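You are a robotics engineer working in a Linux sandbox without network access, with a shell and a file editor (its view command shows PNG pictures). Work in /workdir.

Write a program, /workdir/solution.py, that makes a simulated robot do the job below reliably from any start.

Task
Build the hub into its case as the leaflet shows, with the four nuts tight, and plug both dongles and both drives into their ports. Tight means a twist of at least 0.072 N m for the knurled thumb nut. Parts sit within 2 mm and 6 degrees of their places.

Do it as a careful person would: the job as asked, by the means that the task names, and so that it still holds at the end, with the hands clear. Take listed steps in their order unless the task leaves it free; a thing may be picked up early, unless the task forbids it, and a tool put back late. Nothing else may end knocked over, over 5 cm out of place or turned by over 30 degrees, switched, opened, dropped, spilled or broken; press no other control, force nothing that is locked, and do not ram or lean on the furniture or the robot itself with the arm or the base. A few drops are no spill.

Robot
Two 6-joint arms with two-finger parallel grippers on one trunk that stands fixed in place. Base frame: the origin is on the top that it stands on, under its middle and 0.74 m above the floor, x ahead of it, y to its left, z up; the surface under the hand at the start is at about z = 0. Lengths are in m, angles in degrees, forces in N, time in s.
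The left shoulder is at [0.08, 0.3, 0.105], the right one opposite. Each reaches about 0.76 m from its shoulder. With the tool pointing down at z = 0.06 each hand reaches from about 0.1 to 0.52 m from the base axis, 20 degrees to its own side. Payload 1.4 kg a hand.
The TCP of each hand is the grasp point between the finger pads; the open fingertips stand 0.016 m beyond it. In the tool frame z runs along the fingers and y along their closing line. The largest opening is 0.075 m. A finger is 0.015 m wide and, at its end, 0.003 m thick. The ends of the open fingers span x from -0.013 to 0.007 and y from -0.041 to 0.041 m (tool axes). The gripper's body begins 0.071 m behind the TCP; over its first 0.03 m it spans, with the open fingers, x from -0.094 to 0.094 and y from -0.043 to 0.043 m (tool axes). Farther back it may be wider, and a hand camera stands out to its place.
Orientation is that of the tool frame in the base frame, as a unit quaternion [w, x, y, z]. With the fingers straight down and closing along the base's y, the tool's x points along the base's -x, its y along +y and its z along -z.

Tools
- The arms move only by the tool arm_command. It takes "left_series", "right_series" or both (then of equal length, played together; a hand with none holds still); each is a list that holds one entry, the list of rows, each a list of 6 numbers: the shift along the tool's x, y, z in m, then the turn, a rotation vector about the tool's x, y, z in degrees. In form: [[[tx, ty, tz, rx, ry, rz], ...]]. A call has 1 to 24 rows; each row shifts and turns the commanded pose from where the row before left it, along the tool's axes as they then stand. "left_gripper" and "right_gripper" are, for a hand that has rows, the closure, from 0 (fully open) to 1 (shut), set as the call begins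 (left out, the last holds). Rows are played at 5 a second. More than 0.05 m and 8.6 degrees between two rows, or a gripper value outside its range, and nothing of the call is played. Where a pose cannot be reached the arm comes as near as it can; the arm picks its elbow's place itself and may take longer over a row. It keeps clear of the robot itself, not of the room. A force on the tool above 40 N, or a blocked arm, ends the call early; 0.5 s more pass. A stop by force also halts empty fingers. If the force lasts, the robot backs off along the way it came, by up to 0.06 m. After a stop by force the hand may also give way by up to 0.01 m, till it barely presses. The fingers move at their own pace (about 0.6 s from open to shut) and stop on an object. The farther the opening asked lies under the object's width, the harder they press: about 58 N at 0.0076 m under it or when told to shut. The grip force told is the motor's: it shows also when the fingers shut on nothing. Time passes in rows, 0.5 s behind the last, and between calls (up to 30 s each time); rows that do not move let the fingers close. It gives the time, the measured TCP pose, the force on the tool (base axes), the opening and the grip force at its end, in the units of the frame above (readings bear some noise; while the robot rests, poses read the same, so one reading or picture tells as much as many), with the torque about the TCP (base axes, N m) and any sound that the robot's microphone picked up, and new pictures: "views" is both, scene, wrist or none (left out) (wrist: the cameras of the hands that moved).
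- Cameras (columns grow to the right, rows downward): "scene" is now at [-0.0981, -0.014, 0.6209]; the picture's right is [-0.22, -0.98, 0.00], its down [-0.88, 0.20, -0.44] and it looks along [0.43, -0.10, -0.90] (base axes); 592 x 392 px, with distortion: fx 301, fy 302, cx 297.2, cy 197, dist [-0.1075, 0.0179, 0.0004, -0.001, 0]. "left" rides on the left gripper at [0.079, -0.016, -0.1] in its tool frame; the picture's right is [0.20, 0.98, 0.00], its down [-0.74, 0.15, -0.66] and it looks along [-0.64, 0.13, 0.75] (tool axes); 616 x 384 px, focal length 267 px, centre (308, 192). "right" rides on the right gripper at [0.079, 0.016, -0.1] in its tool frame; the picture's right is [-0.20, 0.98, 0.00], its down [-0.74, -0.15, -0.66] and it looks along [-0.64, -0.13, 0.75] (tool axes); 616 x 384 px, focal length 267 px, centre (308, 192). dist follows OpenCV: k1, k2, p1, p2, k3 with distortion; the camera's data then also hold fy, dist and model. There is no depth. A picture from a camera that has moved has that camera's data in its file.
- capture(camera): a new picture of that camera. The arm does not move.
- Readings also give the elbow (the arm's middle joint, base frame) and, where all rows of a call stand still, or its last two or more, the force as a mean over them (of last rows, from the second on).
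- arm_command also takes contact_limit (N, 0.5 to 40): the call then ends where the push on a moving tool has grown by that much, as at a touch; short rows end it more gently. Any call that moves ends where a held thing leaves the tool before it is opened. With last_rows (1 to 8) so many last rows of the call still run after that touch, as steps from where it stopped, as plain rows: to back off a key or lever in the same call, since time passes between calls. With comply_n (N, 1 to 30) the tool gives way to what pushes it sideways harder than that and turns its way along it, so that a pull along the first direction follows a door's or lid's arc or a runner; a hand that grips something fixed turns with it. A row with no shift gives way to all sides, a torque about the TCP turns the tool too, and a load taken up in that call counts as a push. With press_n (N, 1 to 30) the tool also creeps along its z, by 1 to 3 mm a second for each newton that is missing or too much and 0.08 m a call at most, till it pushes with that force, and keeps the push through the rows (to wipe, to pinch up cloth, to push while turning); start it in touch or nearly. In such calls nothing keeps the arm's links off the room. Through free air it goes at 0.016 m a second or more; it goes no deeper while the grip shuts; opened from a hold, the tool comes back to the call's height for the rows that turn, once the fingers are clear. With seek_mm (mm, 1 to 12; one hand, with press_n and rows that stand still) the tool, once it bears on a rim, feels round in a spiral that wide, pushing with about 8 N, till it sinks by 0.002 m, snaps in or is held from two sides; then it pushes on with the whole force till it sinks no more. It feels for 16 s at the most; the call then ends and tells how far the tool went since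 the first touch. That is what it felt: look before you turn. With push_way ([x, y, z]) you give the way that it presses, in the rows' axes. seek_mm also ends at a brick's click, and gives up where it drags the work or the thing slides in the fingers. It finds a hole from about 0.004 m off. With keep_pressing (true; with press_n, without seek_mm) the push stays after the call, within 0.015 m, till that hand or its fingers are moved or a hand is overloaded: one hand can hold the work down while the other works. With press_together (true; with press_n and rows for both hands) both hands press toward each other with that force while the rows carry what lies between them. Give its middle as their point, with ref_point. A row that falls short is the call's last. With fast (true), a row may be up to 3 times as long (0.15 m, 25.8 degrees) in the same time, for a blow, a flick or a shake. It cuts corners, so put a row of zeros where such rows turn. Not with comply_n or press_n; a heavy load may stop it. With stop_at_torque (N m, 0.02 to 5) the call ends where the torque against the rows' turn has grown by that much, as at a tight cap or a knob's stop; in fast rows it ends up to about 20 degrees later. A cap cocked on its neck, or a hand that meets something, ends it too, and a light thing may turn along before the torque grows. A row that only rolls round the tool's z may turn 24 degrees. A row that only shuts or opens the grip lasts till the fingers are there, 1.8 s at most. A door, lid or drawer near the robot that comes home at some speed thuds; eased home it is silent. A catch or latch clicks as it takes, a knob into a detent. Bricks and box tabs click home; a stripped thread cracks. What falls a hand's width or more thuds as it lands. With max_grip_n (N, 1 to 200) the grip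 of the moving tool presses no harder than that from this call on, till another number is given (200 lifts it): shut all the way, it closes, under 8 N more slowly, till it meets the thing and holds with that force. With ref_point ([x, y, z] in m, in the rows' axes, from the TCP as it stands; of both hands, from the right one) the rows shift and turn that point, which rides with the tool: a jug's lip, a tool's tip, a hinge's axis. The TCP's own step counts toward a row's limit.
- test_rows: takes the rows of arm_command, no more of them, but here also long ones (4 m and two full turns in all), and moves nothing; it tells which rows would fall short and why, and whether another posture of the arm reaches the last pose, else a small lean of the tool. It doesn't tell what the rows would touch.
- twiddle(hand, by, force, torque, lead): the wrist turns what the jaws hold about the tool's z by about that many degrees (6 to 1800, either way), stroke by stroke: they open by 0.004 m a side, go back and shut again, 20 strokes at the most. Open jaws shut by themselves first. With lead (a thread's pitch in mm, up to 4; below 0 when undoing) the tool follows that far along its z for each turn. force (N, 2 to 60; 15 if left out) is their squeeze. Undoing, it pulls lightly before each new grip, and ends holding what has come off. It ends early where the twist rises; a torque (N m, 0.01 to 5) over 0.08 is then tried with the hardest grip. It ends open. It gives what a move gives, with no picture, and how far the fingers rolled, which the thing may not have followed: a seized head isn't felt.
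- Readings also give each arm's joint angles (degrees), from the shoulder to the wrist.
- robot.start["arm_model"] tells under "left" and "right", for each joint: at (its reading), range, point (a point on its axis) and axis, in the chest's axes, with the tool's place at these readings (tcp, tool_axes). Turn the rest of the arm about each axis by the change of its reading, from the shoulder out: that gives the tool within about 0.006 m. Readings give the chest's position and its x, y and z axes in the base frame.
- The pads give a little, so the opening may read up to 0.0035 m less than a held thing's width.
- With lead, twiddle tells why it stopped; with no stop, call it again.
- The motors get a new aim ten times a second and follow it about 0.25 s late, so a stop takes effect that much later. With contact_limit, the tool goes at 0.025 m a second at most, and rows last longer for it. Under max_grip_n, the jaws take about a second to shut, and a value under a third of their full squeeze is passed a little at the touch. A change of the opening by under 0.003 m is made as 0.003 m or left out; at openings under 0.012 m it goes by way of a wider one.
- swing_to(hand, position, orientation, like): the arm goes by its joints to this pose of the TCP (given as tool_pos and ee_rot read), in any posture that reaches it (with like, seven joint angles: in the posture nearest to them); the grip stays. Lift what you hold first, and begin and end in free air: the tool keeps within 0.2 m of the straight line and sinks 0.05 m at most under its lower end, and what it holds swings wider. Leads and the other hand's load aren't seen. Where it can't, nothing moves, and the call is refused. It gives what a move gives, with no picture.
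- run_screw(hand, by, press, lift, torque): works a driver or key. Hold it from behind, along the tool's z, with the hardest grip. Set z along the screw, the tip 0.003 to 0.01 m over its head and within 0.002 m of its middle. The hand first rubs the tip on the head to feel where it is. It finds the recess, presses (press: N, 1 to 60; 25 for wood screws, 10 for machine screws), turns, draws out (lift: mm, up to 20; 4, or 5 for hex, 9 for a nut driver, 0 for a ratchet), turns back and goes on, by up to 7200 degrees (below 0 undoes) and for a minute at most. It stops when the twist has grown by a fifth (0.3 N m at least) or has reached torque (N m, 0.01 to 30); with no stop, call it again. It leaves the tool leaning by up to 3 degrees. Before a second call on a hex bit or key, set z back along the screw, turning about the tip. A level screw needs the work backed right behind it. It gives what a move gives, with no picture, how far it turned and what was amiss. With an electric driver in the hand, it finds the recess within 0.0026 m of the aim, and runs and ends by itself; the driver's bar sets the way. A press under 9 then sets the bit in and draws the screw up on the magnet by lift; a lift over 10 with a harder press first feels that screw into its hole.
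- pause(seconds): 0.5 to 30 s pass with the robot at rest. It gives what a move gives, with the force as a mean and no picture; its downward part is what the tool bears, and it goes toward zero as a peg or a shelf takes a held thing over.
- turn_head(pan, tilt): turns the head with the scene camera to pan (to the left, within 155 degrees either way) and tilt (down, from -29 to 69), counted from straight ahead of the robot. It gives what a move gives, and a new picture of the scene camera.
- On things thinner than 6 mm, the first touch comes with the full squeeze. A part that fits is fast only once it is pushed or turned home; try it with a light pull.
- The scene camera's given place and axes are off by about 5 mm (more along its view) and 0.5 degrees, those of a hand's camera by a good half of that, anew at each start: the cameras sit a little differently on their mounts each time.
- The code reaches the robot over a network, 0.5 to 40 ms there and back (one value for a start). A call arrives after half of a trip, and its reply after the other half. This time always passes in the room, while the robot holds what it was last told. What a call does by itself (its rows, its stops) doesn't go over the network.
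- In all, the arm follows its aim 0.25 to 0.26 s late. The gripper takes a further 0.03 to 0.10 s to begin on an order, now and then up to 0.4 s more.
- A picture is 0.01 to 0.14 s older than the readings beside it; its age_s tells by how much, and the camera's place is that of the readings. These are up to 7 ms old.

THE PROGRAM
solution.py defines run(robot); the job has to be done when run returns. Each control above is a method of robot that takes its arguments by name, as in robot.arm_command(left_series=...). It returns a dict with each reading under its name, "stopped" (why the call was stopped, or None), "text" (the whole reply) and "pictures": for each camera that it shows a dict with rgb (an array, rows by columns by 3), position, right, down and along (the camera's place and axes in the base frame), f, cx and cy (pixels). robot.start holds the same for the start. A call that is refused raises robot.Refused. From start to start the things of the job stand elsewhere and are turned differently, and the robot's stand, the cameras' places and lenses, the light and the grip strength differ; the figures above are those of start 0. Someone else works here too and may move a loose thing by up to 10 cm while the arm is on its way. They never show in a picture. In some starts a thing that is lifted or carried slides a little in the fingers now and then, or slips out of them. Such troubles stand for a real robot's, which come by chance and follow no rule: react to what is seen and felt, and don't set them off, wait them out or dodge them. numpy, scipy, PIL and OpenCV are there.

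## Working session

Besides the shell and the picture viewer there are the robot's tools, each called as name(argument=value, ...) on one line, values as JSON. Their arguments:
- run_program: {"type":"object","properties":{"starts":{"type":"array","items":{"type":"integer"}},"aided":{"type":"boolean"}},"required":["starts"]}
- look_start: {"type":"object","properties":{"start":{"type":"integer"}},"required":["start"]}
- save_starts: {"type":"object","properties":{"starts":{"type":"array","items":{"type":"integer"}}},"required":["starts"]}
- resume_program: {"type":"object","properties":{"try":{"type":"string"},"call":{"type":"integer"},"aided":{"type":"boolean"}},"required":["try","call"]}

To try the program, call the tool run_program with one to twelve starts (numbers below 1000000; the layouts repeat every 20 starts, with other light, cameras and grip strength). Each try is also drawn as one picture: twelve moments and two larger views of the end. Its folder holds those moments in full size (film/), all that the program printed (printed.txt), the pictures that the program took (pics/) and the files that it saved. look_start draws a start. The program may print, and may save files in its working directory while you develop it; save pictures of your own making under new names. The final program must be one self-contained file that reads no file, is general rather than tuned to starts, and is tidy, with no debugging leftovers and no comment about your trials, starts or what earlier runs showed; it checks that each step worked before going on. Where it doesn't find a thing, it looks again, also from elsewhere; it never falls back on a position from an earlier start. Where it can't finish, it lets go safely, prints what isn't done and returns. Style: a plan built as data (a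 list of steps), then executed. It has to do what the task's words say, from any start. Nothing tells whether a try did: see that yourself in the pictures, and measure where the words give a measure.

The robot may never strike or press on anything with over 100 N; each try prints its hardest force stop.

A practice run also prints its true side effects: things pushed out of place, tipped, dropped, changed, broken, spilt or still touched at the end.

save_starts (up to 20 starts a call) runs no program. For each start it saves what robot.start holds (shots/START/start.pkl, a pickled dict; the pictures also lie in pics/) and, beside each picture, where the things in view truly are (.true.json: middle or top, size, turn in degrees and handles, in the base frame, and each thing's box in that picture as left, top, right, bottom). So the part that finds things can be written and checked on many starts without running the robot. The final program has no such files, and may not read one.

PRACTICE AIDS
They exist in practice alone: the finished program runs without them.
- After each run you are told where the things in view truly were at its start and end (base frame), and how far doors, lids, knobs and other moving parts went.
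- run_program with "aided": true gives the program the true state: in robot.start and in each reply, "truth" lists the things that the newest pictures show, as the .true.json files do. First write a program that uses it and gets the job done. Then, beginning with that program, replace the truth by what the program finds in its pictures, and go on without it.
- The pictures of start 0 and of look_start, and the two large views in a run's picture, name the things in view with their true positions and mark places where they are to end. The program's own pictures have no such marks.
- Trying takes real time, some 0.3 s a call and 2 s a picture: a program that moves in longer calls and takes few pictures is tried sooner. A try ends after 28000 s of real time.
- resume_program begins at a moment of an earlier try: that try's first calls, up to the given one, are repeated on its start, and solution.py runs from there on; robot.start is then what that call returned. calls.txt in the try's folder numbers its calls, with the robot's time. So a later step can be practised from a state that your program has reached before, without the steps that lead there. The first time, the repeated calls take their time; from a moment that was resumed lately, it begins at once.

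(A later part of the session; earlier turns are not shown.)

run_program(starts=[53,61,62,63,64,65,66,67,68,69,71,72], aided=true)

```text
start 53: the program ran to its end; ended at 2599 s after 1404 calls; force stops 0; side effects: none; picture: runs/041_start53/film.png
truly, at the start (base frame, m): soldered hub middle [0.371, 0.03, 0.028], turned -90.0 degrees; case cover middle [0.371, -0.24, 0.026], turned -90.0 degrees; knurled thumb nut middle [0.439, -0.163, 0.015], turned 142.0 degrees; knurled thumb nut middle [0.463, 0.15, 0.006], turned 149.0 degrees; short dongle middle [0.449, 0.005, 0.023], turned -90.0 degrees; long drive middle [0.437, -0.26, 0.023], turned -90.0 degrees; short dongle middle [0.449, -0.215, 0.023], turned -90.0 degrees; long drive middle [0.437, 0.05, 0.023], turned -90.0 degrees; yellow towel middle [0.361, 0.281, 0.022], its own corners [[0.413, 0.392, 0.007], [0.317, 0.38, 0.001], [0.3, 0.323, 0.009], [0.439, 0.189, 0.001]], 20% lying open; case bottom middle [0.361, -0.105, 0.043], turned -90.0 degrees; case kit board middle [0.371, -0.105, 0.015], turned -90.0 degrees; hub case leaflet middle [0.638, -0.082, 0.133], turned -90.0 degrees; teal t-shirt middle [0.318, -0.679, 0.046], its own corners (two of the hem, then the upper outer ends) [[0.219, -0.636, 0.002], [0.251, -0.655, 0.001], [0.221, -0.719, 0.03], [0.221, -0.704, 0.004]], the middle of its top edge [0.376, -0.7, 0.078], 12% lying open; blue test lead middle [0.393, 0.72, 0.002]
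truly, at the end (base frame, m): soldered hub middle [0.36, -0.107, 0.044], turned -90.0 degrees; case cover middle [0.36, -0.107, 0.055], turned 180.0 degrees; long spacer middle [0.383, -0.13, 0.047], turned -54.0 degrees; long spacer middle [0.337, -0.084, 0.047], turned -93.0 degrees; short spacer middle [0.337, -0.084, 0.036], turned 21.0 degrees; long spacer middle [0.384, -0.084, 0.047], turned 89.0 degrees; knurled thumb nut middle [0.337, -0.083, 0.061], turned 147.0 degrees; knurled thumb nut middle [0.383, -0.13, 0.061], turned -12.0 degrees; knurled thumb nut middle [0.383, -0.083, 0.061], turned -117.0 degrees; knurled thumb nut middle [0.337, -0.13, 0.061], turned -145.0 degrees; short dongle middle [0.349, -0.073, 0.044], turned 180.0 degrees; long drive middle [0.372, -0.061, 0.044], turned -180.0 degrees; short dongle middle [0.372, -0.141, 0.044], turned 0.0 degrees; long drive middle [0.349, -0.153, 0.044], turned 0.0 degrees; teal t-shirt middle [0.318, -0.679, 0.046], its own corners (two of the hem, then the upper outer ends) [[0.219, -0.636, 0.002], [0.251, -0.655, 0.001], [0.221, -0.719, 0.03], [0.221, -0.704, 0.004]], the middle of its top edge [0.376, -0.7, 0.078], 12% lying open; yellow towel middle [0.361, 0.281, 0.022], its own corners [[0.413, 0.392, 0.007], [0.317, 0.38, 0.001], [0.3, 0.323, 0.009], [0.439, 0.189, 0.001]], 20% lying open
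[144] RETRY the short spacer sits badly in the jaws
[360] RETRY the cover has slipped out of the fingers
[572] RETRY the nut has slipped out of the fingers
[996] RETRY the hand does not get down to the nut
[1289] RETRY the red drive has slipped out of the fingers
[1360] STEP 17 plug_in blue drive [-11.85 -65.5   12.45]

start 61: the program ran to its end; ended at 2430 s after 1305 calls; force stops 0; side effects: none; picture: runs/041_start61/film.png
truly, at the start (base frame, m): soldered hub middle [0.371, 0.23, 0.028], turned -90.0 degrees; case cover middle [0.371, -0.04, 0.026], turned -90.0 degrees; knurled thumb nut middle [0.405, -0.131, 0.006], turned 0.0 degrees; short dongle middle [0.449, 0.205, 0.023], turned -90.0 degrees; long drive middle [0.437, -0.06, 0.023], turned -90.0 degrees; short dongle middle [0.449, -0.015, 0.023], turned -90.0 degrees; long drive middle [0.437, 0.25, 0.023], turned -90.0 degrees; yellow towel middle [0.361, 0.481, 0.022], its own corners [[0.413, 0.592, 0.007], [0.317, 0.58, 0.001], [0.3, 0.523, 0.009], [0.439, 0.389, 0.001]], 20% lying open; teal t-shirt middle [0.318, -0.479, 0.046], its own corners (two of the hem, then the upper outer ends) [[0.219, -0.436, 0.002], [0.251, -0.455, 0.001], [0.221, -0.519, 0.03], [0.221, -0.504, 0.004]], the middle of its top edge [0.376, -0.5, 0.078], 12% lying open; case bottom middle [0.361, 0.095, 0.043], turned -90.0 degrees; case kit board middle [0.371, 0.095, 0.015], turned -90.0 degrees; hub case leaflet middle [0.645, 0.082, 0.133], turned -91.0 degrees
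truly, at the end (base frame, m): soldered hub middle [0.36, 0.095, 0.044], turned -90.0 degrees; case cover middle [0.361, 0.095, 0.055], turned -90.0 degrees; short spacer middle [0.337, 0.071, 0.036], turned 161.0 degrees; long spacer middle [0.337, 0.071, 0.047], turned -66.0 degrees; knurled thumb nut middle [0.384, 0.072, 0.061], turned -141.0 degrees; knurled thumb nut middle [0.337, 0.118, 0.061], turned -167.0 degrees; knurled thumb nut middle [0.337, 0.072, 0.061], turned -87.0 degrees; short dongle middle [0.349, 0.129, 0.044], turned 180.0 degrees; long drive middle [0.373, 0.14, 0.044], turned 180.0 degrees; short dongle middle [0.373, 0.061, 0.044], turned 0.0 degrees; long drive middle [0.349, 0.049, 0.044], turned 1.0 degrees; teal t-shirt middle [0.318, -0.479, 0.046], its own corners (two of the hem, then the upper outer ends) [[0.219, -0.436, 0.002], [0.251, -0.455, 0.001], [0.221, -0.519, 0.03], [0.221, -0.504, 0.004]], the middle of its top edge [0.376, -0.5, 0.078], 12% lying open; yellow towel middle [0.361, 0.481, 0.022], its own corners [[0.413, 0.592, 0.007], [0.317, 0.58, 0.001], [0.3, 0.523, 0.009], [0.439, 0.389, 0.001]], 20% lying open; case bottom middle [0.36, 0.095, 0.043], turned -90.0 degrees; case kit board middle [0.371, 0.095, 0.015], turned -90.0 degrees
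[297] RETRY the long spacer is not where it was
[554] RETRY the nut has slipped out of the fingers
[719] RETRY the hand does not get down to the nut
[898] RETRY the hand does not get down to the nut
[914] RETRY the nut sits badly in the jaws
[1192] RETRY the red drive has slipped out of the fingers
[1244] STEP 17 plug_in blue drive [-11.85 -65.5   12.45]

start 62: the program ran to its end; ended at 2321 s after 1122 calls; force stops 1, the hardest at 40 N; side effects: hc base tipped; picture: runs/041_start62/film.png
truly, at the start (base frame, m): soldered hub middle [0.321, 0.08, 0.028], turned -90.0 degrees; case cover middle [0.321, -0.19, 0.026], turned -90.0 degrees; long spacer middle [0.166, -0.218, 0.006], turned -33.0 degrees; knurled thumb nut middle [0.463, -0.164, 0.015], turned -32.0 degrees; knurled thumb nut middle [0.37, -0.049, 0.015], turned 147.0 degrees; knurled thumb nut middle [0.439, 0.161, 0.015], turned 110.0 degrees; short dongle middle [0.399, 0.055, 0.023], turned -90.0 degrees; long drive middle [0.387, -0.21, 0.023], turned -90.0 degrees; short dongle middle [0.399, -0.165, 0.023], turned -90.0 degrees; long drive middle [0.387, 0.1, 0.023], turned -90.0 degrees; yellow towel middle [0.311, 0.331, 0.022], its own corners [[0.363, 0.442, 0.007], [0.267, 0.43, 0.001], [0.25, 0.373, 0.009], [0.389, 0.239, 0.001]], 20% lying open; case bottom middle [0.311, -0.055, 0.043], turned -90.0 degrees; case kit board middle [0.321, -0.055, 0.015], turned -90.0 degrees; hub case leaflet middle [0.597, -0.032, 0.133], turned -90.0 degrees; teal t-shirt middle [0.268, -0.629, 0.046], its own corners (two of the hem, then the upper outer ends) [[0.169, -0.586, 0.002], [0.201, -0.605, 0.001], [0.171, -0.669, 0.03], [0.171, -0.654, 0.004]], the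 middle of its top edge [0.326, -0.65, 0.078], 12% lying open
truly, at the end (base frame, m): soldered hub middle [0.127, 0.02, 0.03], turned -39.0 degrees; case cover middle [0.12, 0.011, 0.029], turned -39.0 degrees; short spacer middle [0.149, 0.01, 0.054], turned -31.0 degrees; long spacer middle [0.142, 0.002, 0.053], turned 132.0 degrees; short spacer middle [0.113, 0.04, 0.054], turned 145.0 degrees; long spacer middle [0.106, 0.031, 0.053], turned -51.0 degrees; knurled thumb nut middle [0.098, 0.021, 0.006], turned -49.0 degrees; knurled thumb nut middle [0.135, -0.007, 0.006], turned 131.0 degrees; knurled thumb nut middle [0.287, -0.032, 0.031], turned -164.0 degrees; short dongle middle [0.399, 0.055, 0.023], turned -90.0 degrees; long drive middle [0.387, -0.21, 0.023], turned -90.0 degrees; short dongle middle [0.399, -0.165, 0.023], turned -90.0 degrees; long drive middle [0.387, 0.1, 0.023], turned -90.0 degrees; teal t-shirt middle [0.268, -0.629, 0.046], its own corners (two of the hem, then the upper outer ends) [[0.169, -0.586, 0.002], [0.201, -0.605, 0.001], [0.171, -0.669, 0.03], [0.171, -0.654, 0.004]], the middle of its top edge [0.326, -0.65, 0.078], 12% lying open; yellow towel middle [0.311, 0.331, 0.022], its own corners [[0.363, 0.442, 0.007], [0.267, 0.43, 0.001], [0.25, 0.373, 0.009], [0.389, 0.239, 0.001]], 20% lying open
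[772] RETRY the right arm did not get through
[775] RETRY the nut has slipped out of the fingers
[976] RETRY the nut does not go in
[1054] RETRY the nut does not go in
[1116] RETRY the nut has fallen off its post
[1122] ENDED the nut has fallen off its post
[698] STEP 11 screw nut [-23.4  23.4  29.1]

start 63: the program ran to its end; ended at 3093 s after 1559 calls; force stops 0; side effects: none; picture: runs/041_start63/film.png
truly, at the start (base frame, m): soldered hub middle [0.371, 0.08, 0.028], turned -90.0 degrees; case cover middle [0.371, -0.19, 0.026], turned -90.0 degrees; knurled thumb nut middle [0.389, -0.108, 0.015], turned -18.0 degrees; short dongle middle [0.449, 0.055, 0.023], turned -90.0 degrees; long drive middle [0.437, -0.21, 0.023], turned -90.0 degrees; short dongle middle [0.449, -0.165, 0.023], turned -90.0 degrees; long drive middle [0.437, 0.1, 0.023], turned -90.0 degrees; yellow towel middle [0.361, 0.331, 0.022], its own corners [[0.413, 0.442, 0.007], [0.317, 0.43, 0.001], [0.3, 0.373, 0.009], [0.439, 0.239, 0.001]], 20% lying open; case bottom middle [0.361, -0.055, 0.043], turned -90.0 degrees; case kit board middle [0.371, -0.055, 0.015], turned -90.0 degrees; teal t-shirt middle [0.318, -0.629, 0.046], its own corners (two of the hem, then the upper outer ends) [[0.219, -0.586, 0.002], [0.251, -0.605, 0.001], [0.221, -0.669, 0.03], [0.221, -0.654, 0.004]], the middle of its top edge [0.376, -0.65, 0.078], 12% lying open; hub case leaflet middle [0.64, -0.036, 0.133], turned -89.0 degrees
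truly, at the end (base frame, m): soldered hub middle [0.36, -0.058, 0.048], turned -97.0 degrees; case cover middle [0.361, -0.058, 0.059], turned -97.0 degrees; short spacer middle [0.386, -0.038, 0.04], turned -122.0 degrees; long spacer middle [0.386, -0.038, 0.051], turned -21.0 degrees; knurled thumb nut middle [0.244, -0.003, 0.015], turned 84.0 degrees; short dongle middle [0.448, 0.055, 0.023], turned -90.0 degrees; long drive middle [0.436, -0.21, 0.023], turned -90.0 degrees; short dongle middle [0.448, -0.165, 0.023], turned -90.0 degrees; long drive middle [0.436, 0.1, 0.023], turned -90.0 degrees; teal t-shirt middle [0.318, -0.629, 0.046], its own corners (two of the hem, then the upper outer ends) [[0.219, -0.586, 0.002], [0.251, -0.605, 0.001], [0.221, -0.669, 0.03], [0.221, -0.654, 0.004]], the middle of its top edge [0.376, -0.65, 0.078], 12% lying open; yellow towel middle [0.361, 0.331, 0.022], its own corners [[0.413, 0.442, 0.007], [0.317, 0.43, 0.001], [0.3, 0.373, 0.009], [0.439, 0.239, 0.001]], 20% lying open; case bottom middle [0.36, -0.058, 0.047], turned -97.0 degrees
[1241] RETRY the nut does not go in
[1309] RETRY the nut has fallen off its post
[1422] RETRY the nut does not go in
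[1491] RETRY the nut does not go in
[1548] RETRY the left arm did not get through
[1559] ENDED the left arm did not get through
[937] STEP 13 screw nut [23.4 23.4 29.1]

start 64: the program ran to its end; ended at 2539 s after 1304 calls; force stops 0; side effects: none; picture: runs/041_start64/film.png
truly, at the start (base frame, m): soldered hub middle [0.371, 0.18, 0.028], turned -90.0 degrees; case cover middle [0.371, -0.09, 0.026], turned -90.0 degrees; knurled thumb nut middle [0.49, 0.249, 0.015], turned -107.0 degrees; knurled thumb nut middle [0.34, 0.253, 0.015], turned -151.0 degrees; short dongle middle [0.449, 0.155, 0.023], turned -90.0 degrees; long drive middle [0.437, -0.11, 0.023], turned -90.0 degrees; short dongle middle [0.449, -0.065, 0.023], turned -90.0 degrees; long drive middle [0.437, 0.2, 0.023], turned -90.0 degrees; yellow towel middle [0.361, 0.431, 0.022], its own corners [[0.413, 0.542, 0.007], [0.317, 0.53, 0.001], [0.3, 0.473, 0.009], [0.439, 0.339, 0.001]], 20% lying open; teal t-shirt middle [0.318, -0.529, 0.046], its own corners (two of the hem, then the upper outer ends) [[0.219, -0.486, 0.002], [0.251, -0.505, 0.001], [0.221, -0.569, 0.03], [0.221, -0.554, 0.004]], the middle of its top edge [0.376, -0.55, 0.078], 12% lying open; case bottom middle [0.361, 0.045, 0.043], turned -90.0 degrees; case kit board middle [0.371, 0.045, 0.015], turned -90.0 degrees; hub case leaflet middle [0.635, 0.068, 0.133], turned -89.0 degrees
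truly, at the end (base frame, m): soldered hub middle [0.361, 0.045, 0.044], turned -90.0 degrees; case cover middle [0.361, 0.044, 0.055], turned -90.0 degrees; long spacer middle [0.385, 0.021, 0.047], turned -110.0 degrees; short spacer middle [0.385, 0.021, 0.036], turned -160.0 degrees; long spacer middle [0.338, 0.021, 0.047], turned 3.0 degrees; knurled thumb nut middle [0.385, 0.021, 0.061], turned 163.0 degrees; knurled thumb nut middle [0.338, 0.068, 0.061], turned -146.0 degrees; knurled thumb nut middle [0.385, 0.068, 0.061], turned 116.0 degrees; knurled thumb nut middle [0.338, 0.021, 0.061], turned -80.0 degrees; short dongle middle [0.349, 0.078, 0.044], turned -180.0 degrees; long drive middle [0.454, -0.094, 0.014], turned -85.0 degrees; short dongle middle [0.374, 0.011, 0.044], turned 0.0 degrees; long drive middle [0.437, 0.199, 0.023], turned -90.0 degrees; teal t-shirt middle [0.318, -0.529, 0.046], its own corners (two of the hem, then the upper outer ends) [[0.219, -0.486, 0.002], [0.251, -0.505, 0.001], [0.221, -0.569, 0.03], [0.221, -0.554, 0.004]], the middle of its top edge [0.376, -0.55, 0.078], 12% lying open; yellow towel middle [0.361, 0.431, 0.022], its own corners [[0.413, 0.542, 0.007], [0.317, 0.53, 0.001], [0.3, 0.473, 0.009], [0.439, 0.339, 0.001]], 20% lying open
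[1215] RETRY the jaws did not close on the red drive
[1235] RETRY the jaws did not close on the red drive
[1256] RETRY the jaws did not close on the red drive
[1276] RETRY the jaws did not close on the red drive
[1299] RETRY the jaws did not close on the red drive
[1304] ENDED the jaws did not close on the red drive
[1151] STEP 16 plug_in red drive [11.85 65.5  12.45]

start 65: the program ran to its end; ended at 2444 s after 1306 calls; force stops 0; side effects: none; picture: runs/041_start65/film.png
truly, at the start (base frame, m): soldered hub middle [0.321, 0.18, 0.028], turned -90.0 degrees; case cover middle [0.321, -0.09, 0.026], turned -90.0 degrees; long spacer middle [0.133, -0.126, 0.006], turned 103.0 degrees; knurled thumb nut middle [0.412, -0.196, 0.005], turned -113.0 degrees; knurled thumb nut middle [0.318, -0.131, 0.015], turned -63.0 degrees; knurled thumb nut middle [0.286, -0.047, 0.015], turned 37.0 degrees; knurled thumb nut middle [0.28, -0.079, 0.015], turned 51.0 degrees; short dongle middle [0.399, 0.155, 0.023], turned -90.0 degrees; long drive middle [0.387, -0.11, 0.023], turned -90.0 degrees; short dongle middle [0.399, -0.065, 0.023], turned -90.0 degrees; long drive middle [0.387, 0.2, 0.023], turned -90.0 degrees; yellow towel middle [0.311, 0.431, 0.022], its own corners [[0.363, 0.542, 0.007], [0.267, 0.53, 0.001], [0.25, 0.473, 0.009], [0.389, 0.339, 0.001]], 20% lying open; teal t-shirt middle [0.268, -0.529, 0.046], its own corners (two of the hem, then the upper outer ends) [[0.169, -0.486, 0.002], [0.201, -0.505, 0.001], [0.171, -0.569, 0.03], [0.171, -0.554, 0.004]], the middle of its top edge [0.326, -0.55, 0.078], 12% lying open; case bottom middle [0.311, 0.045, 0.043], turned -90.0 degrees; case kit board middle [0.321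, 0.045, 0.015], turned -90.0 degrees; hub case leaflet middle [0.591, 0.047, 0.133], turned -91.0 degrees
truly, at the end (base frame, m): soldered hub middle [0.31, 0.046, 0.044], turned -90.0 degrees; case cover middle [0.31, 0.045, 0.055], turned -90.0 degrees; short spacer middle [0.288, 0.022, 0.036], turned 166.0 degrees; long spacer middle [0.334, 0.069, 0.047], turned 114.0 degrees; long spacer middle [0.287, 0.069, 0.047], turned -23.0 degrees; short spacer middle [0.287, 0.069, 0.036], turned -68.0 degrees; knurled thumb nut middle [0.334, 0.069, 0.061], turned -119.0 degrees; knurled thumb nut middle [0.287, 0.022, 0.061], turned -33.0 degrees; knurled thumb nut middle [0.287, 0.069, 0.061], turned 103.0 degrees; knurled thumb nut middle [0.334, 0.022, 0.061], turned 90.0 degrees; short dongle middle [0.299, 0.079, 0.044], turned 180.0 degrees; long drive middle [0.322, 0.091, 0.044], turned 180.0 degrees; short dongle middle [0.323, 0.012, 0.044], turned 0.0 degrees; long drive middle [0.299, 0.0, 0.045], turned 0.0 degrees; teal t-shirt middle [0.268, -0.529, 0.046], its own corners (two of the hem, then the upper outer ends) [[0.169, -0.486, 0.002], [0.201, -0.505, 0.001], [0.171, -0.569, 0.03], [0.171, -0.554, 0.004]], the middle of its top edge [0.326, -0.55, 0.078], 12% lying open; yellow towel middle [0.311, 0.431, 0.022], its own corners [[0.363, 0.542, 0.007], [0.267, 0.53, 0.001], [0.25, 0.473, 0.009], [0.389, 0.339, 0.001]], 20% lying open
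[272] RETRY the long spacer has slipped out of the fingers
[401] RETRY the nut has slipped out of the fingers
[1220] RETRY the blue drive has slipped out of the fingers
[1208] STEP 17 plug_in blue drive [-11.85 -65.5   12.45]

start 66: the program ran to its end; ended at 2734 s after 1416 calls; force stops 0; side effects: none; picture: runs/041_start66/film.png
truly, at the start (base frame, m): soldered hub middle [0.371, 0.18, 0.028], turned -90.0 degrees; case cover middle [0.371, -0.09, 0.026], turned -90.0 degrees; knurled thumb nut middle [0.489, 0.065, 0.015], turned 50.0 degrees; knurled thumb nut middle [0.41, 0.129, 0.015], turned -80.0 degrees; knurled thumb nut middle [0.503, 0.11, 0.015], turned 29.0 degrees; short dongle middle [0.449, 0.155, 0.023], turned -90.0 degrees; long drive middle [0.437, -0.11, 0.023], turned -90.0 degrees; short dongle middle [0.449, -0.065, 0.023], turned -90.0 degrees; long drive middle [0.437, 0.2, 0.023], turned -90.0 degrees; yellow towel middle [0.361, 0.431, 0.022], its own corners [[0.413, 0.542, 0.007], [0.317, 0.53, 0.001], [0.3, 0.473, 0.009], [0.439, 0.339, 0.001]], 20% lying open; teal t-shirt middle [0.318, -0.529, 0.046], its own corners (two of the hem, then the upper outer ends) [[0.219, -0.486, 0.002], [0.251, -0.505, 0.001], [0.221, -0.569, 0.03], [0.221, -0.554, 0.004]], the middle of its top edge [0.376, -0.55, 0.078], 12% lying open; case bottom middle [0.361, 0.045, 0.043], turned -90.0 degrees; case kit board middle [0.371, 0.045, 0.015], turned -90.0 degrees; hub case leaflet middle [0.65, 0.035, 0.133], turned -90.0 degrees
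truly, at the end (base frame, m): soldered hub middle [0.361, 0.045, 0.044], turned -90.0 degrees; case cover middle [0.361, 0.045, 0.055], turned -90.0 degrees; short spacer middle [0.337, 0.068, 0.036], turned -84.0 degrees; long spacer middle [0.338, 0.068, 0.047], turned -40.0 degrees; short spacer middle [0.337, 0.021, 0.036], turned -105.0 degrees; long spacer middle [0.338, 0.022, 0.047], turned 126.0 degrees; long spacer middle [0.384, 0.068, 0.047], turned -28.0 degrees; knurled thumb nut middle [0.384, 0.022, 0.061], turned 149.0 degrees; knurled thumb nut middle [0.384, 0.068, 0.061], turned 135.0 degrees; knurled thumb nut middle [0.337, 0.022, 0.061], turned -76.0 degrees; knurled thumb nut middle [0.337, 0.068, 0.061], turned -71.0 degrees; short dongle middle [0.349, 0.079, 0.044], turned 179.0 degrees; long drive middle [0.373, 0.091, 0.044], turned 180.0 degrees; short dongle middle [0.373, 0.011, 0.044], turned 0.0 degrees; long drive middle [0.349, -0.001, 0.044], turned 0.0 degrees; teal t-shirt middle [0.318, -0.529, 0.046], its own corners (two of the hem, then the upper outer ends) [[0.219, -0.486, 0.002], [0.251, -0.505, 0.001], [0.221, -0.569, 0.03], [0.221, -0.554, 0.004]], the middle of its top edge [0.376, -0.55, 0.078], 12% lying open
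[215] RETRY the short spacer has slipped out of the fingers
[946] RETRY the nut has slipped out of the fingers
[976] RETRY the nut sits badly in the jaws
[1169] RETRY the dongle sits badly in the jaws
[1270] RETRY the red drive sits badly in the jaws
[1331] RETRY the blue drive has slipped out of the fingers
[1315] STEP 17 plug_in blue drive [-11.85 -65.5   12.45]

start 67: the program ran to its end; ended at 2550 s after 1197 calls; force stops 0; side effects: none; picture: runs/041_start67/film.png
truly, at the start (base frame, m): soldered hub middle [0.371, 0.13, 0.028], turned -90.0 degrees; case cover middle [0.371, -0.14, 0.026], turned -90.0 degrees; knurled thumb nut middle [0.451, 0.207, 0.015], turned -100.0 degrees; short dongle middle [0.449, 0.105, 0.023], turned -90.0 degrees; long drive middle [0.437, -0.16, 0.023], turned -90.0 degrees; short dongle middle [0.449, -0.115, 0.023], turned -90.0 degrees; long drive middle [0.437, 0.15, 0.023], turned -90.0 degrees; yellow towel middle [0.361, 0.381, 0.022], its own corners [[0.413, 0.492, 0.007], [0.317, 0.48, 0.001], [0.3, 0.423, 0.009], [0.439, 0.289, 0.001]], 20% lying open; teal t-shirt middle [0.318, -0.579, 0.046], its own corners (two of the hem, then the upper outer ends) [[0.219, -0.536, 0.002], [0.251, -0.555, 0.001], [0.221, -0.619, 0.03], [0.221, -0.604, 0.004]], the middle of its top edge [0.376, -0.6, 0.078], 12% lying open; case bottom middle [0.361, -0.005, 0.043], turned -90.0 degrees; case kit board middle [0.371, -0.005, 0.015], turned -90.0 degrees; hub case leaflet middle [0.643, -0.021, 0.133], turned -89.0 degrees
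truly, at the end (base frame, m): soldered hub middle [0.357, -0.013, 0.046], turned -25.0 degrees; case cover middle [0.358, -0.012, 0.057], turned -26.0 degrees; long spacer middle [0.389, -0.002, 0.048], turned 81.0 degrees; short spacer middle [0.368, -0.044, 0.04], turned -81.0 degrees; long spacer middle [0.347, 0.018, 0.049], turned 58.0 degrees; long spacer middle [0.368, -0.044, 0.051], turned 136.0 degrees; short spacer middle [0.326, -0.025, 0.04], turned 35.0 degrees; long spacer middle [0.327, -0.024, 0.052], turned 136.0 degrees; knurled thumb nut middle [0.38, 0.038, 0.015], turned 65.0 degrees; knurled thumb nut middle [0.279, -0.05, 0.015], turned -3.0 degrees; knurled thumb nut middle [0.369, -0.043, 0.064], turned -56.0 degrees; short dongle middle [0.45, 0.105, 0.023], turned -90.0 degrees; long drive middle [0.438, -0.16, 0.023], turned -90.0 degrees; short dongle middle [0.45, -0.115, 0.023], turned -90.0 degrees; long drive middle [0.438, 0.15, 0.023], turned -90.0 degrees; teal t-shirt middle [0.318, -0.579, 0.046], its own corners (two of the hem, then the upper outer ends) [[0.219, -0.536, 0.002], [0.251, -0.555, 0.001], [0.221, -0.619, 0.03], [0.221, -0.604, 0.004]], the middle of its top edge [0.376, -0.6, 0.078], 12% lying open
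[709] RETRY the nut does not go in
[851] RETRY the nut does not go in
[1026] RETRY the nut does not go in
[1105] RETRY the nut is not where it was
[1192] RETRY the hand does not get down to the nut
[1197] ENDED the hand does not get down to the nut
[411] STEP 10 screw nut [-23.4 -23.4  29.1]

start 68: the program ran to its end; ended at 2610 s after 1366 calls; force stops 0; side effects: none; picture: runs/041_start68/film.png
truly, at the start (base frame, m): soldered hub middle [0.321, 0.23, 0.028], turned -90.0 degrees; case cover middle [0.321, -0.04, 0.026], turned -90.0 degrees; knurled thumb nut middle [0.441, -0.118, 0.015], turned 109.0 degrees; knurled thumb nut middle [0.437, 0.273, 0.015], turned -2.0 degrees; short dongle middle [0.399, 0.205, 0.023], turned -90.0 degrees; long drive middle [0.387, -0.06, 0.023], turned -90.0 degrees; short dongle middle [0.399, -0.015, 0.023], turned -90.0 degrees; long drive middle [0.387, 0.25, 0.023], turned -90.0 degrees; yellow towel middle [0.311, 0.481, 0.022], its own corners [[0.363, 0.592, 0.007], [0.267, 0.58, 0.001], [0.25, 0.523, 0.009], [0.389, 0.389, 0.001]], 20% lying open; teal t-shirt middle [0.268, -0.479, 0.046], its own corners (two of the hem, then the upper outer ends) [[0.169, -0.436, 0.002], [0.201, -0.455, 0.001], [0.171, -0.519, 0.03], [0.171, -0.504, 0.004]], the middle of its top edge [0.326, -0.5, 0.078], 12% lying open; case bottom middle [0.311, 0.095, 0.043], turned -90.0 degrees; case kit board middle [0.321, 0.095, 0.015], turned -90.0 degrees; hub case leaflet middle [0.589, 0.106, 0.133], turned -91.0 degrees
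truly, at the end (base frame, m): soldered hub middle [0.311, 0.096, 0.044], turned -90.0 degrees; case cover middle [0.311, 0.096, 0.055], turned -90.0 degrees; knurled thumb nut middle [0.287, 0.073, 0.061], turned 62.0 degrees; short dongle middle [0.299, 0.13, 0.044], turned 180.0 degrees; long drive middle [0.323, 0.142, 0.044], turned 180.0 degrees; short dongle middle [0.323, 0.062, 0.044], turned 0.0 degrees; long drive middle [0.299, 0.05, 0.044], turned 0.0 degrees; teal t-shirt middle [0.268, -0.479, 0.046], its own corners (two of the hem, then the upper outer ends) [[0.169, -0.436, 0.002], [0.201, -0.455, 0.001], [0.171, -0.519, 0.03], [0.171, -0.504, 0.004]], the middle of its top edge [0.326, -0.5, 0.078], 12% lying open; yellow towel middle [0.311, 0.481, 0.022], its own corners [[0.363, 0.592, 0.007], [0.267, 0.58, 0.001], [0.25, 0.523, 0.009], [0.389, 0.389, 0.001]], 20% lying open; case bottom middle [0.31, 0.097, 0.043], turned -90.0 degrees; case kit board middle [0.321, 0.097, 0.015], turned -90.0 degrees
[326] RETRY the long spacer is not at its seat
[374] RETRY the long spacer has slipped out of the fingers
[970] RETRY the nut has slipped out of the fingers
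[1228] RETRY the red drive sits badly in the jaws
[1289] RETRY the blue drive has slipped out of the fingers
[1274] STEP 17 plug_in blue drive [-11.85 -65.5   12.45]

start 69: the program ran to its end; ended at 7327 s after 3034 calls; force stops 0; side effects: none; picture: runs/041_start69/film.png
truly, at the start (base frame, m): soldered hub middle [0.371, 0.08, 0.028], turned -90.0 degrees; case cover middle [0.371, -0.19, 0.026], turned -90.0 degrees; knurled thumb nut middle [0.407, 0.187, 0.005], turned -136.0 degrees; knurled thumb nut middle [0.364, 0.176, 0.006], turned -151.0 degrees; knurled thumb nut middle [0.46, -0.253, 0.015], turned 3.0 degrees; knurled thumb nut middle [0.504, -0.081, 0.015], turned -164.0 degrees; short dongle middle [0.449, 0.055, 0.023], turned -90.0 degrees; long drive middle [0.437, -0.21, 0.023], turned -90.0 degrees; short dongle middle [0.449, -0.165, 0.023], turned -90.0 degrees; long drive middle [0.437, 0.1, 0.023], turned -90.0 degrees; yellow towel middle [0.361, 0.331, 0.022], its own corners [[0.413, 0.442, 0.007], [0.317, 0.43, 0.001], [0.3, 0.373, 0.009], [0.439, 0.239, 0.001]], 20% lying open; case bottom middle [0.361, -0.055, 0.043], turned -90.0 degrees; case kit board middle [0.371, -0.055, 0.015], turned -90.0 degrees; teal t-shirt middle [0.318, -0.629, 0.046], its own corners (two of the hem, then the upper outer ends) [[0.219, -0.586, 0.002], [0.251, -0.605, 0.001], [0.221, -0.669, 0.03], [0.221, -0.654, 0.004]], the middle of its top edge [0.376, -0.65, 0.078], 12% lying open; hub case leaflet middle [0.644, -0.034, 0.133], turned -89.0 degrees
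truly, at the end (base frame, m): soldered hub middle [0.36, -0.056, 0.044], turned -90.0 degrees; case cover middle [0.361, -0.056, 0.055], turned -90.0 degrees; short spacer middle [0.384, -0.079, 0.036], turned -156.0 degrees; long spacer middle [0.337, -0.079, 0.047], turned -23.0 degrees; long spacer middle [0.384, -0.032, 0.047], turned 101.0 degrees; long spacer middle [0.337, -0.032, 0.047], turned 70.0 degrees; short spacer middle [0.337, -0.079, 0.036], turned -148.0 degrees; long spacer middle [0.384, -0.079, 0.047], turned 83.0 degrees; knurled thumb nut middle [0.383, -0.032, 0.061], turned 100.0 degrees; knurled thumb nut middle [0.384, -0.079, 0.061], turned 70.0 degrees; knurled thumb nut middle [0.337, -0.079, 0.061], turned 43.0 degrees; knurled thumb nut middle [0.337, -0.032, 0.061], turned 12.0 degrees; short dongle middle [0.349, -0.022, 0.044], turned 179.0 degrees; long drive middle [0.437, -0.211, 0.023], turned -90.0 degrees; short dongle middle [0.439, -0.151, 0.018], turned -29.0 degrees; long drive middle [0.437, 0.099, 0.023], turned -90.0 degrees
[1813] RETRY the dongle is not to be found
[2140] RETRY the dongle is not to be found
[2437] RETRY the dongle is not to be found
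[2756] RETRY the dongle is not to be found
[3030] RETRY the dongle is not to be found
[3034] ENDED the dongle is not to be found
[1173] STEP 15 plug_in dongle [ 11.85 -41.5   12.45]

start 71: the program ran to its end; ended at 2497 s after 1327 calls; force stops 0; side effects: none; picture: runs/041_start71/film.png
truly, at the start (base frame, m): soldered hub middle [0.271, 0.08, 0.028], turned -90.0 degrees; case cover middle [0.271, -0.19, 0.026], turned -90.0 degrees; knurled thumb nut middle [0.243, -0.232, 0.015], turned 67.0 degrees; knurled thumb nut middle [0.406, -0.247, 0.015], turned -22.0 degrees; short dongle middle [0.349, 0.055, 0.023], turned -90.0 degrees; long drive middle [0.337, -0.21, 0.023], turned -90.0 degrees; short dongle middle [0.349, -0.165, 0.023], turned -90.0 degrees; long drive middle [0.337, 0.1, 0.023], turned -90.0 degrees; yellow towel middle [0.261, 0.331, 0.022], its own corners [[0.313, 0.442, 0.007], [0.217, 0.43, 0.001], [0.2, 0.373, 0.009], [0.339, 0.239, 0.001]], 20% lying open; hub case leaflet middle [0.536, -0.061, 0.133], turned -91.0 degrees; case bottom middle [0.261, -0.055, 0.043], turned -90.0 degrees; case kit board middle [0.271, -0.055, 0.015], turned -90.0 degrees; teal t-shirt middle [0.218, -0.629, 0.046], its own corners (two of the hem, then the upper outer ends) [[0.119, -0.586, 0.002], [0.151, -0.605, 0.001], [0.121, -0.669, 0.03], [0.121, -0.654, 0.004]], the middle of its top edge [0.276, -0.65, 0.078], 12% lying open
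truly, at the end (base frame, m): soldered hub middle [0.261, -0.057, 0.044], turned -90.0 degrees; case cover middle [0.261, -0.057, 0.055], turned -90.0 degrees; short spacer middle [0.237, -0.033, 0.036], turned -71.0 degrees; long spacer middle [0.284, -0.08, 0.047], turned -118.0 degrees; long spacer middle [0.237, -0.033, 0.047], turned -113.0 degrees; short spacer middle [0.284, -0.033, 0.036], turned -156.0 degrees; long spacer middle [0.284, -0.033, 0.047], turned 94.0 degrees; knurled thumb nut middle [0.237, -0.033, 0.061], turned 75.0 degrees; knurled thumb nut middle [0.284, -0.08, 0.061], turned -123.0 degrees; knurled thumb nut middle [0.237, -0.08, 0.061], turned 133.0 degrees; knurled thumb nut middle [0.284, -0.033, 0.061], turned 12.0 degrees; short dongle middle [0.273, -0.091, 0.044], turned -1.0 degrees; long drive middle [0.273, -0.011, 0.044], turned 180.0 degrees; short dongle middle [0.249, -0.023, 0.044], turned 180.0 degrees; long drive middle [0.249, -0.103, 0.044], turned 0.0 degrees; yellow towel middle [0.261, 0.331, 0.022], its own corners [[0.313, 0.442, 0.007], [0.217, 0.43, 0.001], [0.2, 0.373, 0.009], [0.339, 0.239, 0.001]], 20% lying open
[335] RETRY the long spacer has slipped out of the fingers
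[1072] RETRY the dongle has slipped out of the fingers
[1272] RETRY the blue drive has slipped out of the fingers
[1256] STEP 17 plug_in blue drive [-11.85 -65.5   12.45]

start 72: the program ran to its end; ended at 4663 s after 2151 calls; force stops 0; side effects: none; picture: runs/041_start72/film.png
truly, at the start (base frame, m): soldered hub middle [0.271, 0.18, 0.028], turned -90.0 degrees; case cover middle [0.271, -0.09, 0.026], turned -90.0 degrees; knurled thumb nut middle [0.231, 0.127, 0.015], turned 30.0 degrees; knurled thumb nut middle [0.392, 0.033, 0.015], turned -53.0 degrees; knurled thumb nut middle [0.266, -0.018, 0.015], turned 177.0 degrees; knurled thumb nut middle [0.228, -0.004, 0.015], turned -177.0 degrees; short dongle middle [0.349, 0.155, 0.023], turned -90.0 degrees; long drive middle [0.337, -0.11, 0.023], turned -90.0 degrees; short dongle middle [0.349, -0.065, 0.023], turned -90.0 degrees; long drive middle [0.337, 0.2, 0.023], turned -90.0 degrees; yellow towel middle [0.261, 0.431, 0.022], its own corners [[0.313, 0.542, 0.007], [0.217, 0.53, 0.001], [0.2, 0.473, 0.009], [0.339, 0.339, 0.001]], 20% lying open; hub case leaflet middle [0.543, 0.069, 0.133], turned -91.0 degrees; teal t-shirt middle [0.218, -0.529, 0.046], its own corners (two of the hem, then the upper outer ends) [[0.119, -0.486, 0.002], [0.151, -0.505, 0.001], [0.121, -0.569, 0.03], [0.121, -0.554, 0.004]], the middle of its top edge [0.276, -0.55, 0.078], 12% lying open; case bottom middle [0.261, 0.045, 0.043], turned -90.0 degrees; case kit board middle [0.271, 0.045, 0.015], turned -90.0 degrees
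truly, at the end (base frame, m): soldered hub middle [0.262, 0.044, 0.044], turned -90.0 degrees; case cover middle [0.262, 0.044, 0.055], turned -90.0 degrees; long spacer middle [0.285, 0.068, 0.047], turned -163.0 degrees; long spacer middle [0.238, 0.068, 0.047], turned -97.0 degrees; knurled thumb nut middle [0.238, 0.021, 0.061], turned 22.0 degrees; knurled thumb nut middle [0.285, 0.021, 0.061], turned -64.0 degrees; knurled thumb nut middle [0.238, 0.068, 0.061], turned -138.0 degrees; knurled thumb nut middle [0.285, 0.068, 0.061], turned 150.0 degrees; short dongle middle [0.25, 0.078, 0.044], turned 180.0 degrees; long drive middle [0.274, 0.09, 0.044], turned 180.0 degrees; short dongle middle [0.274, 0.01, 0.044], turned 0.0 degrees; long drive middle [0.334, 0.185, 0.018], turned -97.0 degrees; teal t-shirt middle [0.218, -0.529, 0.046], its own corners (two of the hem, then the upper outer ends) [[0.119, -0.486, 0.002], [0.151, -0.505, 0.001], [0.121, -0.569, 0.03], [0.121, -0.554, 0.004]], the middle of its top edge [0.276, -0.55, 0.078], 12% lying open; yellow towel middle [0.261, 0.431, 0.022], its own corners [[0.313, 0.542, 0.007], [0.217, 0.53, 0.001], [0.2, 0.473, 0.009], [0.339, 0.339, 0.001]], 20% lying open; case bottom middle [0.261, 0.045, 0.043], turned -90.0 degrees
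[1515] RETRY the blue drive is not to be found
[1665] RETRY the blue drive is not to be found
[1804] RETRY the blue drive is not to be found
[1977] RETRY the blue drive is not to be found
[2147] RETRY the blue drive is not to be found
[2151] ENDED the blue drive is not to be found
[1183] STEP 17 plug_in blue drive [-11.85 -65.5   12.45]
```

```bash
cd /workdir && ls runs | grep -E '^04' | head -3; for s in 62 63 67; do echo "== $s"; grep -E 'INJECT|RETRY|STEP 1[0-3]|PROBE|tight|TURNED|pick nut' runs/041_start$s/log.txt | sed 's/  */ /g; s/\[ /[/g; s/ \]/]/g' | cut -c1-170; done
```

```text
041_start53
041_start61
041_start62
== 62
[135] RETRY the spacer does not come off its peg
[200] RETRY the spacer does not come off its peg
[255] RETRY the short spacer is not where it was
[453] INJECT long spacer [-124.52 48.12 25.94]
[455] RETRY the long spacer has slipped out of the fingers
[535] STEP 10 screw nut [-23.4 -23.4 29.1]
[535] pick nut right [48.89 6.45 14.75] lean 0.0 yaw,tilt [30. 0.] -> [-33.4 -23.4 60.6] [150. 0.] merit -3.95
[679] tight 0.04 [0.01 -0. -0.01 0.01 0.04 0.02 0.1 0.09 0.18] 64
[695] PROBE 64 yaw (-168.0, 0.061) (165.0, 0.061) grip 49.8 [0.15 0.22 0.05 0.09 0.2 -0. 0.13]
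[698] STEP 11 screw nut [-23.4 23.4 29.1]
[698] pick nut right [141.86 -108.7 14.75] lean 0.0 yaw,tilt [60. 0.] -> [-33.4 23.4 60.6] [150. 0.] merit -5.01
[762] RETRY the nut does not go in
[767] RETRY the right arm did not get through
[772] RETRY the right arm did not get through
[775] RETRY the nut has slipped out of the fingers
[911] pick nut left [118.02 215.57 14.75] lean 0.0 yaw,tilt [-15. 0.] -> [-33.4 23.4 60.6] [60. 0.] merit -6.07
[976] RETRY the nut does not go in
[999] pick nut left [-124.44 50.36 14.75] lean 0.0 yaw,tilt [-105. 0.] -> [-33.4 23.4 60.6] [22.19 0.] merit -7.68
[1054] RETRY the nut does not go in
[1064] pick nut right [-125.06 48.47 14.75] lean 0.0 yaw,tilt [105. 0.] -> [-33.4 23.4 60.6] [107.92 0.] merit -7.84
[1116] RETRY the nut has fallen off its post
== 63
[285] INJECT long spacer [-118.64 67.44 40.12]
[287] RETRY the long spacer has slipped out of the fingers
[422] STEP 10 screw nut [-23.4 -23.4 29.1]
[422] pick nut right [43.91 27.78 14.75] lean 0.0 yaw,tilt [-15. 0.] -> [-33.4 -23.4 60.6] [150. 0.] merit -5.49
[566] tight 0.05 [-0.02 0. 0. 0.02 0.05 0.02 0.08 0.11 0.15] 64
[584] PROBE 64 yaw (41.0, 0.061) (10.0, 0.061) grip 42.9 [0.16 0.19 0.01 0.17 0.15 0.08 0.16]
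[587] STEP 11 screw nut [-23.4 23.4 29.1]
[587] pick nut right [-4.47 99.68 14.75] lean 0.0 yaw,tilt [-60. 0.] -> [-33.4 23.4 60.6] [150. 0.] merit -5.9
[601] INJECT nut [-7.01 93.82 35.12]
[603] RETRY the nut has slipped out of the fingers
[617] pick nut left [-6.73 93.93 14.75] lean 0.0 yaw,tilt [-45. 0.] -> [-33.4 23.4 60.6] [45. 0.] merit -6.51
[765] tight 0.07 [-0. 0.01 0.01 0.01 -0.04 0.03 0.06 0.12 0.18] 63
[769] STEP 12 screw nut [23.4 -23.4 29.1]
[769] pick nut right [18.1 -52.86 14.75] lean 0.0 yaw,tilt [-90. 0.] -> [13.4 -23.4 60.6] [135. 0.] merit -6.42
[917] tight 0.08 [0.02 -0.02 0. -0.02 0. 0.03 0.06 0.14 0.14] 63
[934] PROBE 63 yaw (134.0, 0.061) (110.0, 0.061) grip 42.2 [0.16 0.27 0.11 0.12 0.22 0.05 0.12]
[937] STEP 13 screw nut [23.4 23.4 29.1]
[937] pick nut right [156.93 -163.23 6.] lean 90.0 yaw,tilt [-8.42 15.] -> [-125. 50. 16.2] [60. 15.] merit -29.47
[1007] pick nut left [-122.81 52.17 16.2] lean 90.0 yaw,tilt [60.26 -38.] -> [-125. 50. 18.5] [-60. 38.] merit -9.1
[1030] pick nut right [-124.82 48.4 14.75] lean 0.0 yaw,tilt [60. 0.] -> [13.4 23.4 60.6] [148.88 0.] merit -5.72
[1072] RETRY the nut has fallen off its post
[1098] pick nut right [53.09 23.07 16.2] lean 90.0 yaw,tilt [3.97 2.5] -> [-125. 50. 16.2] [30. 2.5] merit -24.55
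[1118] pick nut left [-125.53 49.73 16.2] lean 90.0 yaw,tilt [30.82 -38.] -> [-125. 50. 18.5] [-60. 38.] merit -12.14
[1140] pick nut right [-125.07 49.14 14.75] lean 0.0 yaw,tilt [60. 0.] -> [13.4 23.4 60.6] [89.67 0.] merit -8.95
[1146] RETRY the nut is not where it was
[1170] pick nut right [-58.26 94.61 14.75] lean 0.0 yaw,tilt [-15. 0.] -> [13.4 23.4 60.6] [90. 0.] merit -9.7
[1241] RETRY the nut does not go in
[1252] pick nut right [-124.36 49.68 14.75] lean 0.0 yaw,tilt [-15. 0.] -> [13.4 23.4 60.6] [153.41 0.] merit -9.66
[1309] RETRY the nut has fallen off its post
[1337] pick nut left [93.19 25.2 16.2] lean 90.0 yaw,tilt [66.36 -30.] -> [-125. 50. 18.29] [-60. 38.] merit -19.14
[1357] pick nut left [-124.19 48.33 14.75] lean 0.0 yaw,tilt [-60. 2.5] -> [13.4 23.4 60.6] [59.52 2.5] merit -11.54
[1422] RETRY the nut does not go in
[1430] pick nut right [-124.99 51.07 14.75] lean 0.0 yaw,tilt [-15. 0.] -> [13.4 23.4 60.6] [158.73 0.] merit -13.57
[1491] RETRY the nut does not go in
[1500] pick nut left [-124.92 50.17 14.75] lean 0.0 yaw,tilt [-60. 5.] -> [13.4 23.4 60.6] [15.39 5.] merit -14.74
[1548] RETRY the left arm did not get through
== 67
[371] INJECT cover [-1.04 -136.96 40.44]
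[373] RETRY the cover has slipped out of the fingers
[411] STEP 10 screw nut [-23.4 -23.4 29.1]
[411] pick nut left [80.01 210.91 14.75] lean 0.0 yaw,tilt [-15. 0.] -> [-33.4 -23.4 60.6] [60. 0.] merit -6.31
[559] tight 0.07 [-0. -0. 0. 0.04 0.08 0.11 0.01 0.21 0.19] 66
[569] RETRY the left arm did not get through
[578] RETRY the nut has fallen off its post
[643] pick nut right [64.94 46.48 14.75] lean 0.0 yaw,tilt [-75. 0.] -> [-33.4 -23.4 60.6] [150. 0.] merit -7.25
[709] RETRY the nut does not go in
[782] pick nut right [-124.43 1.65 14.75] lean 0.0 yaw,tilt [60. 0.] -> [-33.4 -23.4 60.6] [119.82 0.] merit -7.85
[851] RETRY the nut does not go in
[961] pick nut left [-125.89 0.73 14.75] lean 0.0 yaw,tilt [-60. 0.] -> [-33.4 -23.4 60.6] [4.84 0.] merit -9.08
[1026] RETRY the nut does not go in
[1099] pick nut right [-125.16 0.06 14.75] lean 0.0 yaw,tilt [60. 0.] -> [-33.4 -23.4 60.6] [151.03 0.] merit -10.88
[1105] RETRY the nut is not where it was
[1184] pick nut right [-93.12 -43.99 14.75] lean 0.0 yaw,tilt [-0. 0.] -> [-33.4 -23.4 60.6] [150. 0.] merit -10.94
[1192] RETRY the hand does not get down to the nut
```

```bash
cd /workdir && grep -h -E 'PROBE|TURNED|crack' runs/041_start*/log.txt | sed 's/  */ /g; s/\[ /[/g; s/ \]/]/g' | cut -c1-170; grep -h ' tight ' runs/041_start*/log.txt | awk '{printf "%s ",$NF}'
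```

```text
[556] PROBE 64 yaw (-135.0, 0.061) (-146.0, 0.061) grip 37.0 [0.14 0.04 0.14 0.06 0.08 0.19 0.]
[981] PROBE 63 yaw (1.0, 0.061) (-13.0, 0.061) grip 38.9 [0.15 0.09 0.15 0. 0.13 0.16 0.03]
[536] PROBE 64 yaw (-75.0, 0.061) (-89.0, 0.061) grip 39.8 [0.21 0.09 0.24 0.06 0.09 0.19 -0.01]
[884] PROBE 64 yaw (-110.0, 0.061) (-142.0, 0.061) grip 45.4 [0.12 0.25 0.06 0.18 0.13 0.06 0.1]
[695] PROBE 64 yaw (-168.0, 0.061) (165.0, 0.061) grip 49.8 [0.15 0.22 0.05 0.09 0.2 -0. 0.13]
[584] PROBE 64 yaw (41.0, 0.061) (10.0, 0.061) grip 42.9 [0.16 0.19 0.01 0.17 0.15 0.08 0.16]
[934] PROBE 63 yaw (134.0, 0.061) (110.0, 0.061) grip 42.2 [0.16 0.27 0.11 0.12 0.22 0.05 0.12]
[628] PROBE 64 yaw (-71.0, 0.061) (-81.0, 0.061) grip 40.7 [0.25 0.02 0.19 0.14 0.07 0.15 0.08]
[927] PROBE 63 yaw (-153.0, 0.061) (162.0, 0.061) grip 48.2 [0.21 0.28 0.03 0.2 0.24 0. 0.14]
[583] PROBE 64 yaw (-17.0, 0.061) (-34.0, 0.061) grip 39.8 [0.19 0.1 0.22 -0. 0.12 0.16 0.01]
[909] PROBE 64 yaw (104.0, 0.061) (89.0, 0.061) grip 39.6 [0.16 0.11 0.16 0.01 0.14 0.2 -0.02]
[612] PROBE 63 yaw (-64.0, 0.061) (-77.0, 0.061) grip 39.5 [0.2 0.01 0.16 0.21 -0.01 0.13 0.18]
[929] PROBE 65 yaw (163.0, 0.061) (148.0, 0.061) grip 45.4 [0.2 0. 0.17 0.2 0.03 0.18 0.15]
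[636] PROBE 63 yaw (73.0, 0.061) (60.0, 0.061) grip 38.2 [0.13 0.02 0.08 0.19 0.01 0.15 0.19]
[951] PROBE 64 yaw (-22.0, 0.061) (-28.0, 0.061) grip 39.2 [0.15 0.05 0.08 0.19 0.01 0.1 0.18]
[1] TURNED HEAD [-3.21 -3.49 0. 0. 0. 0.11]
[590] PROBE 64 yaw (50.0, 0.061) (42.0, 0.061) grip 41.5 [0.2 -0.02 0.12 0.2 -0.01 0.13 0.14]
[915] PROBE 63 yaw (90.0, 0.061) (69.0, 0.061) grip 47.1 [0.19 0.2 0.17 0.07 0.19 0.12 0.07]
[1] TURNED HEAD [-2.22 -1.14 0. 0. 0. 0.15]
[585] PROBE 64 yaw (149.0, 0.061) (132.0, 0.061) grip 44.6 [0.21 0.12 0.22 0.01 0.12 0.14 0.04]
[901] PROBE 65 yaw (-107.0, 0.061) (-125.0, 0.061) grip 43.4 [0.21 0.02 0.18 0.24 0.09 0.16 0.13]
[563] PROBE 64 yaw (43.0, 0.061) (21.0, 0.061) grip 43.2 [0.12 0.16 0.13 0.07 0.18 0.09 0.12]
[874] PROBE 64 yaw (-48.0, 0.061) (-65.0, 0.061) grip 41.8 [0.15 0.18 0.21 0.04 0.16 0.22 0.09]
64 112 63 65 64 64 64 64 64 64 63 63 64 63 63 64 64 64 64 64 63 66 65 65 66 63 64 64 64 64 64 63 64 64 64 65 64 64 64 64 64 
```

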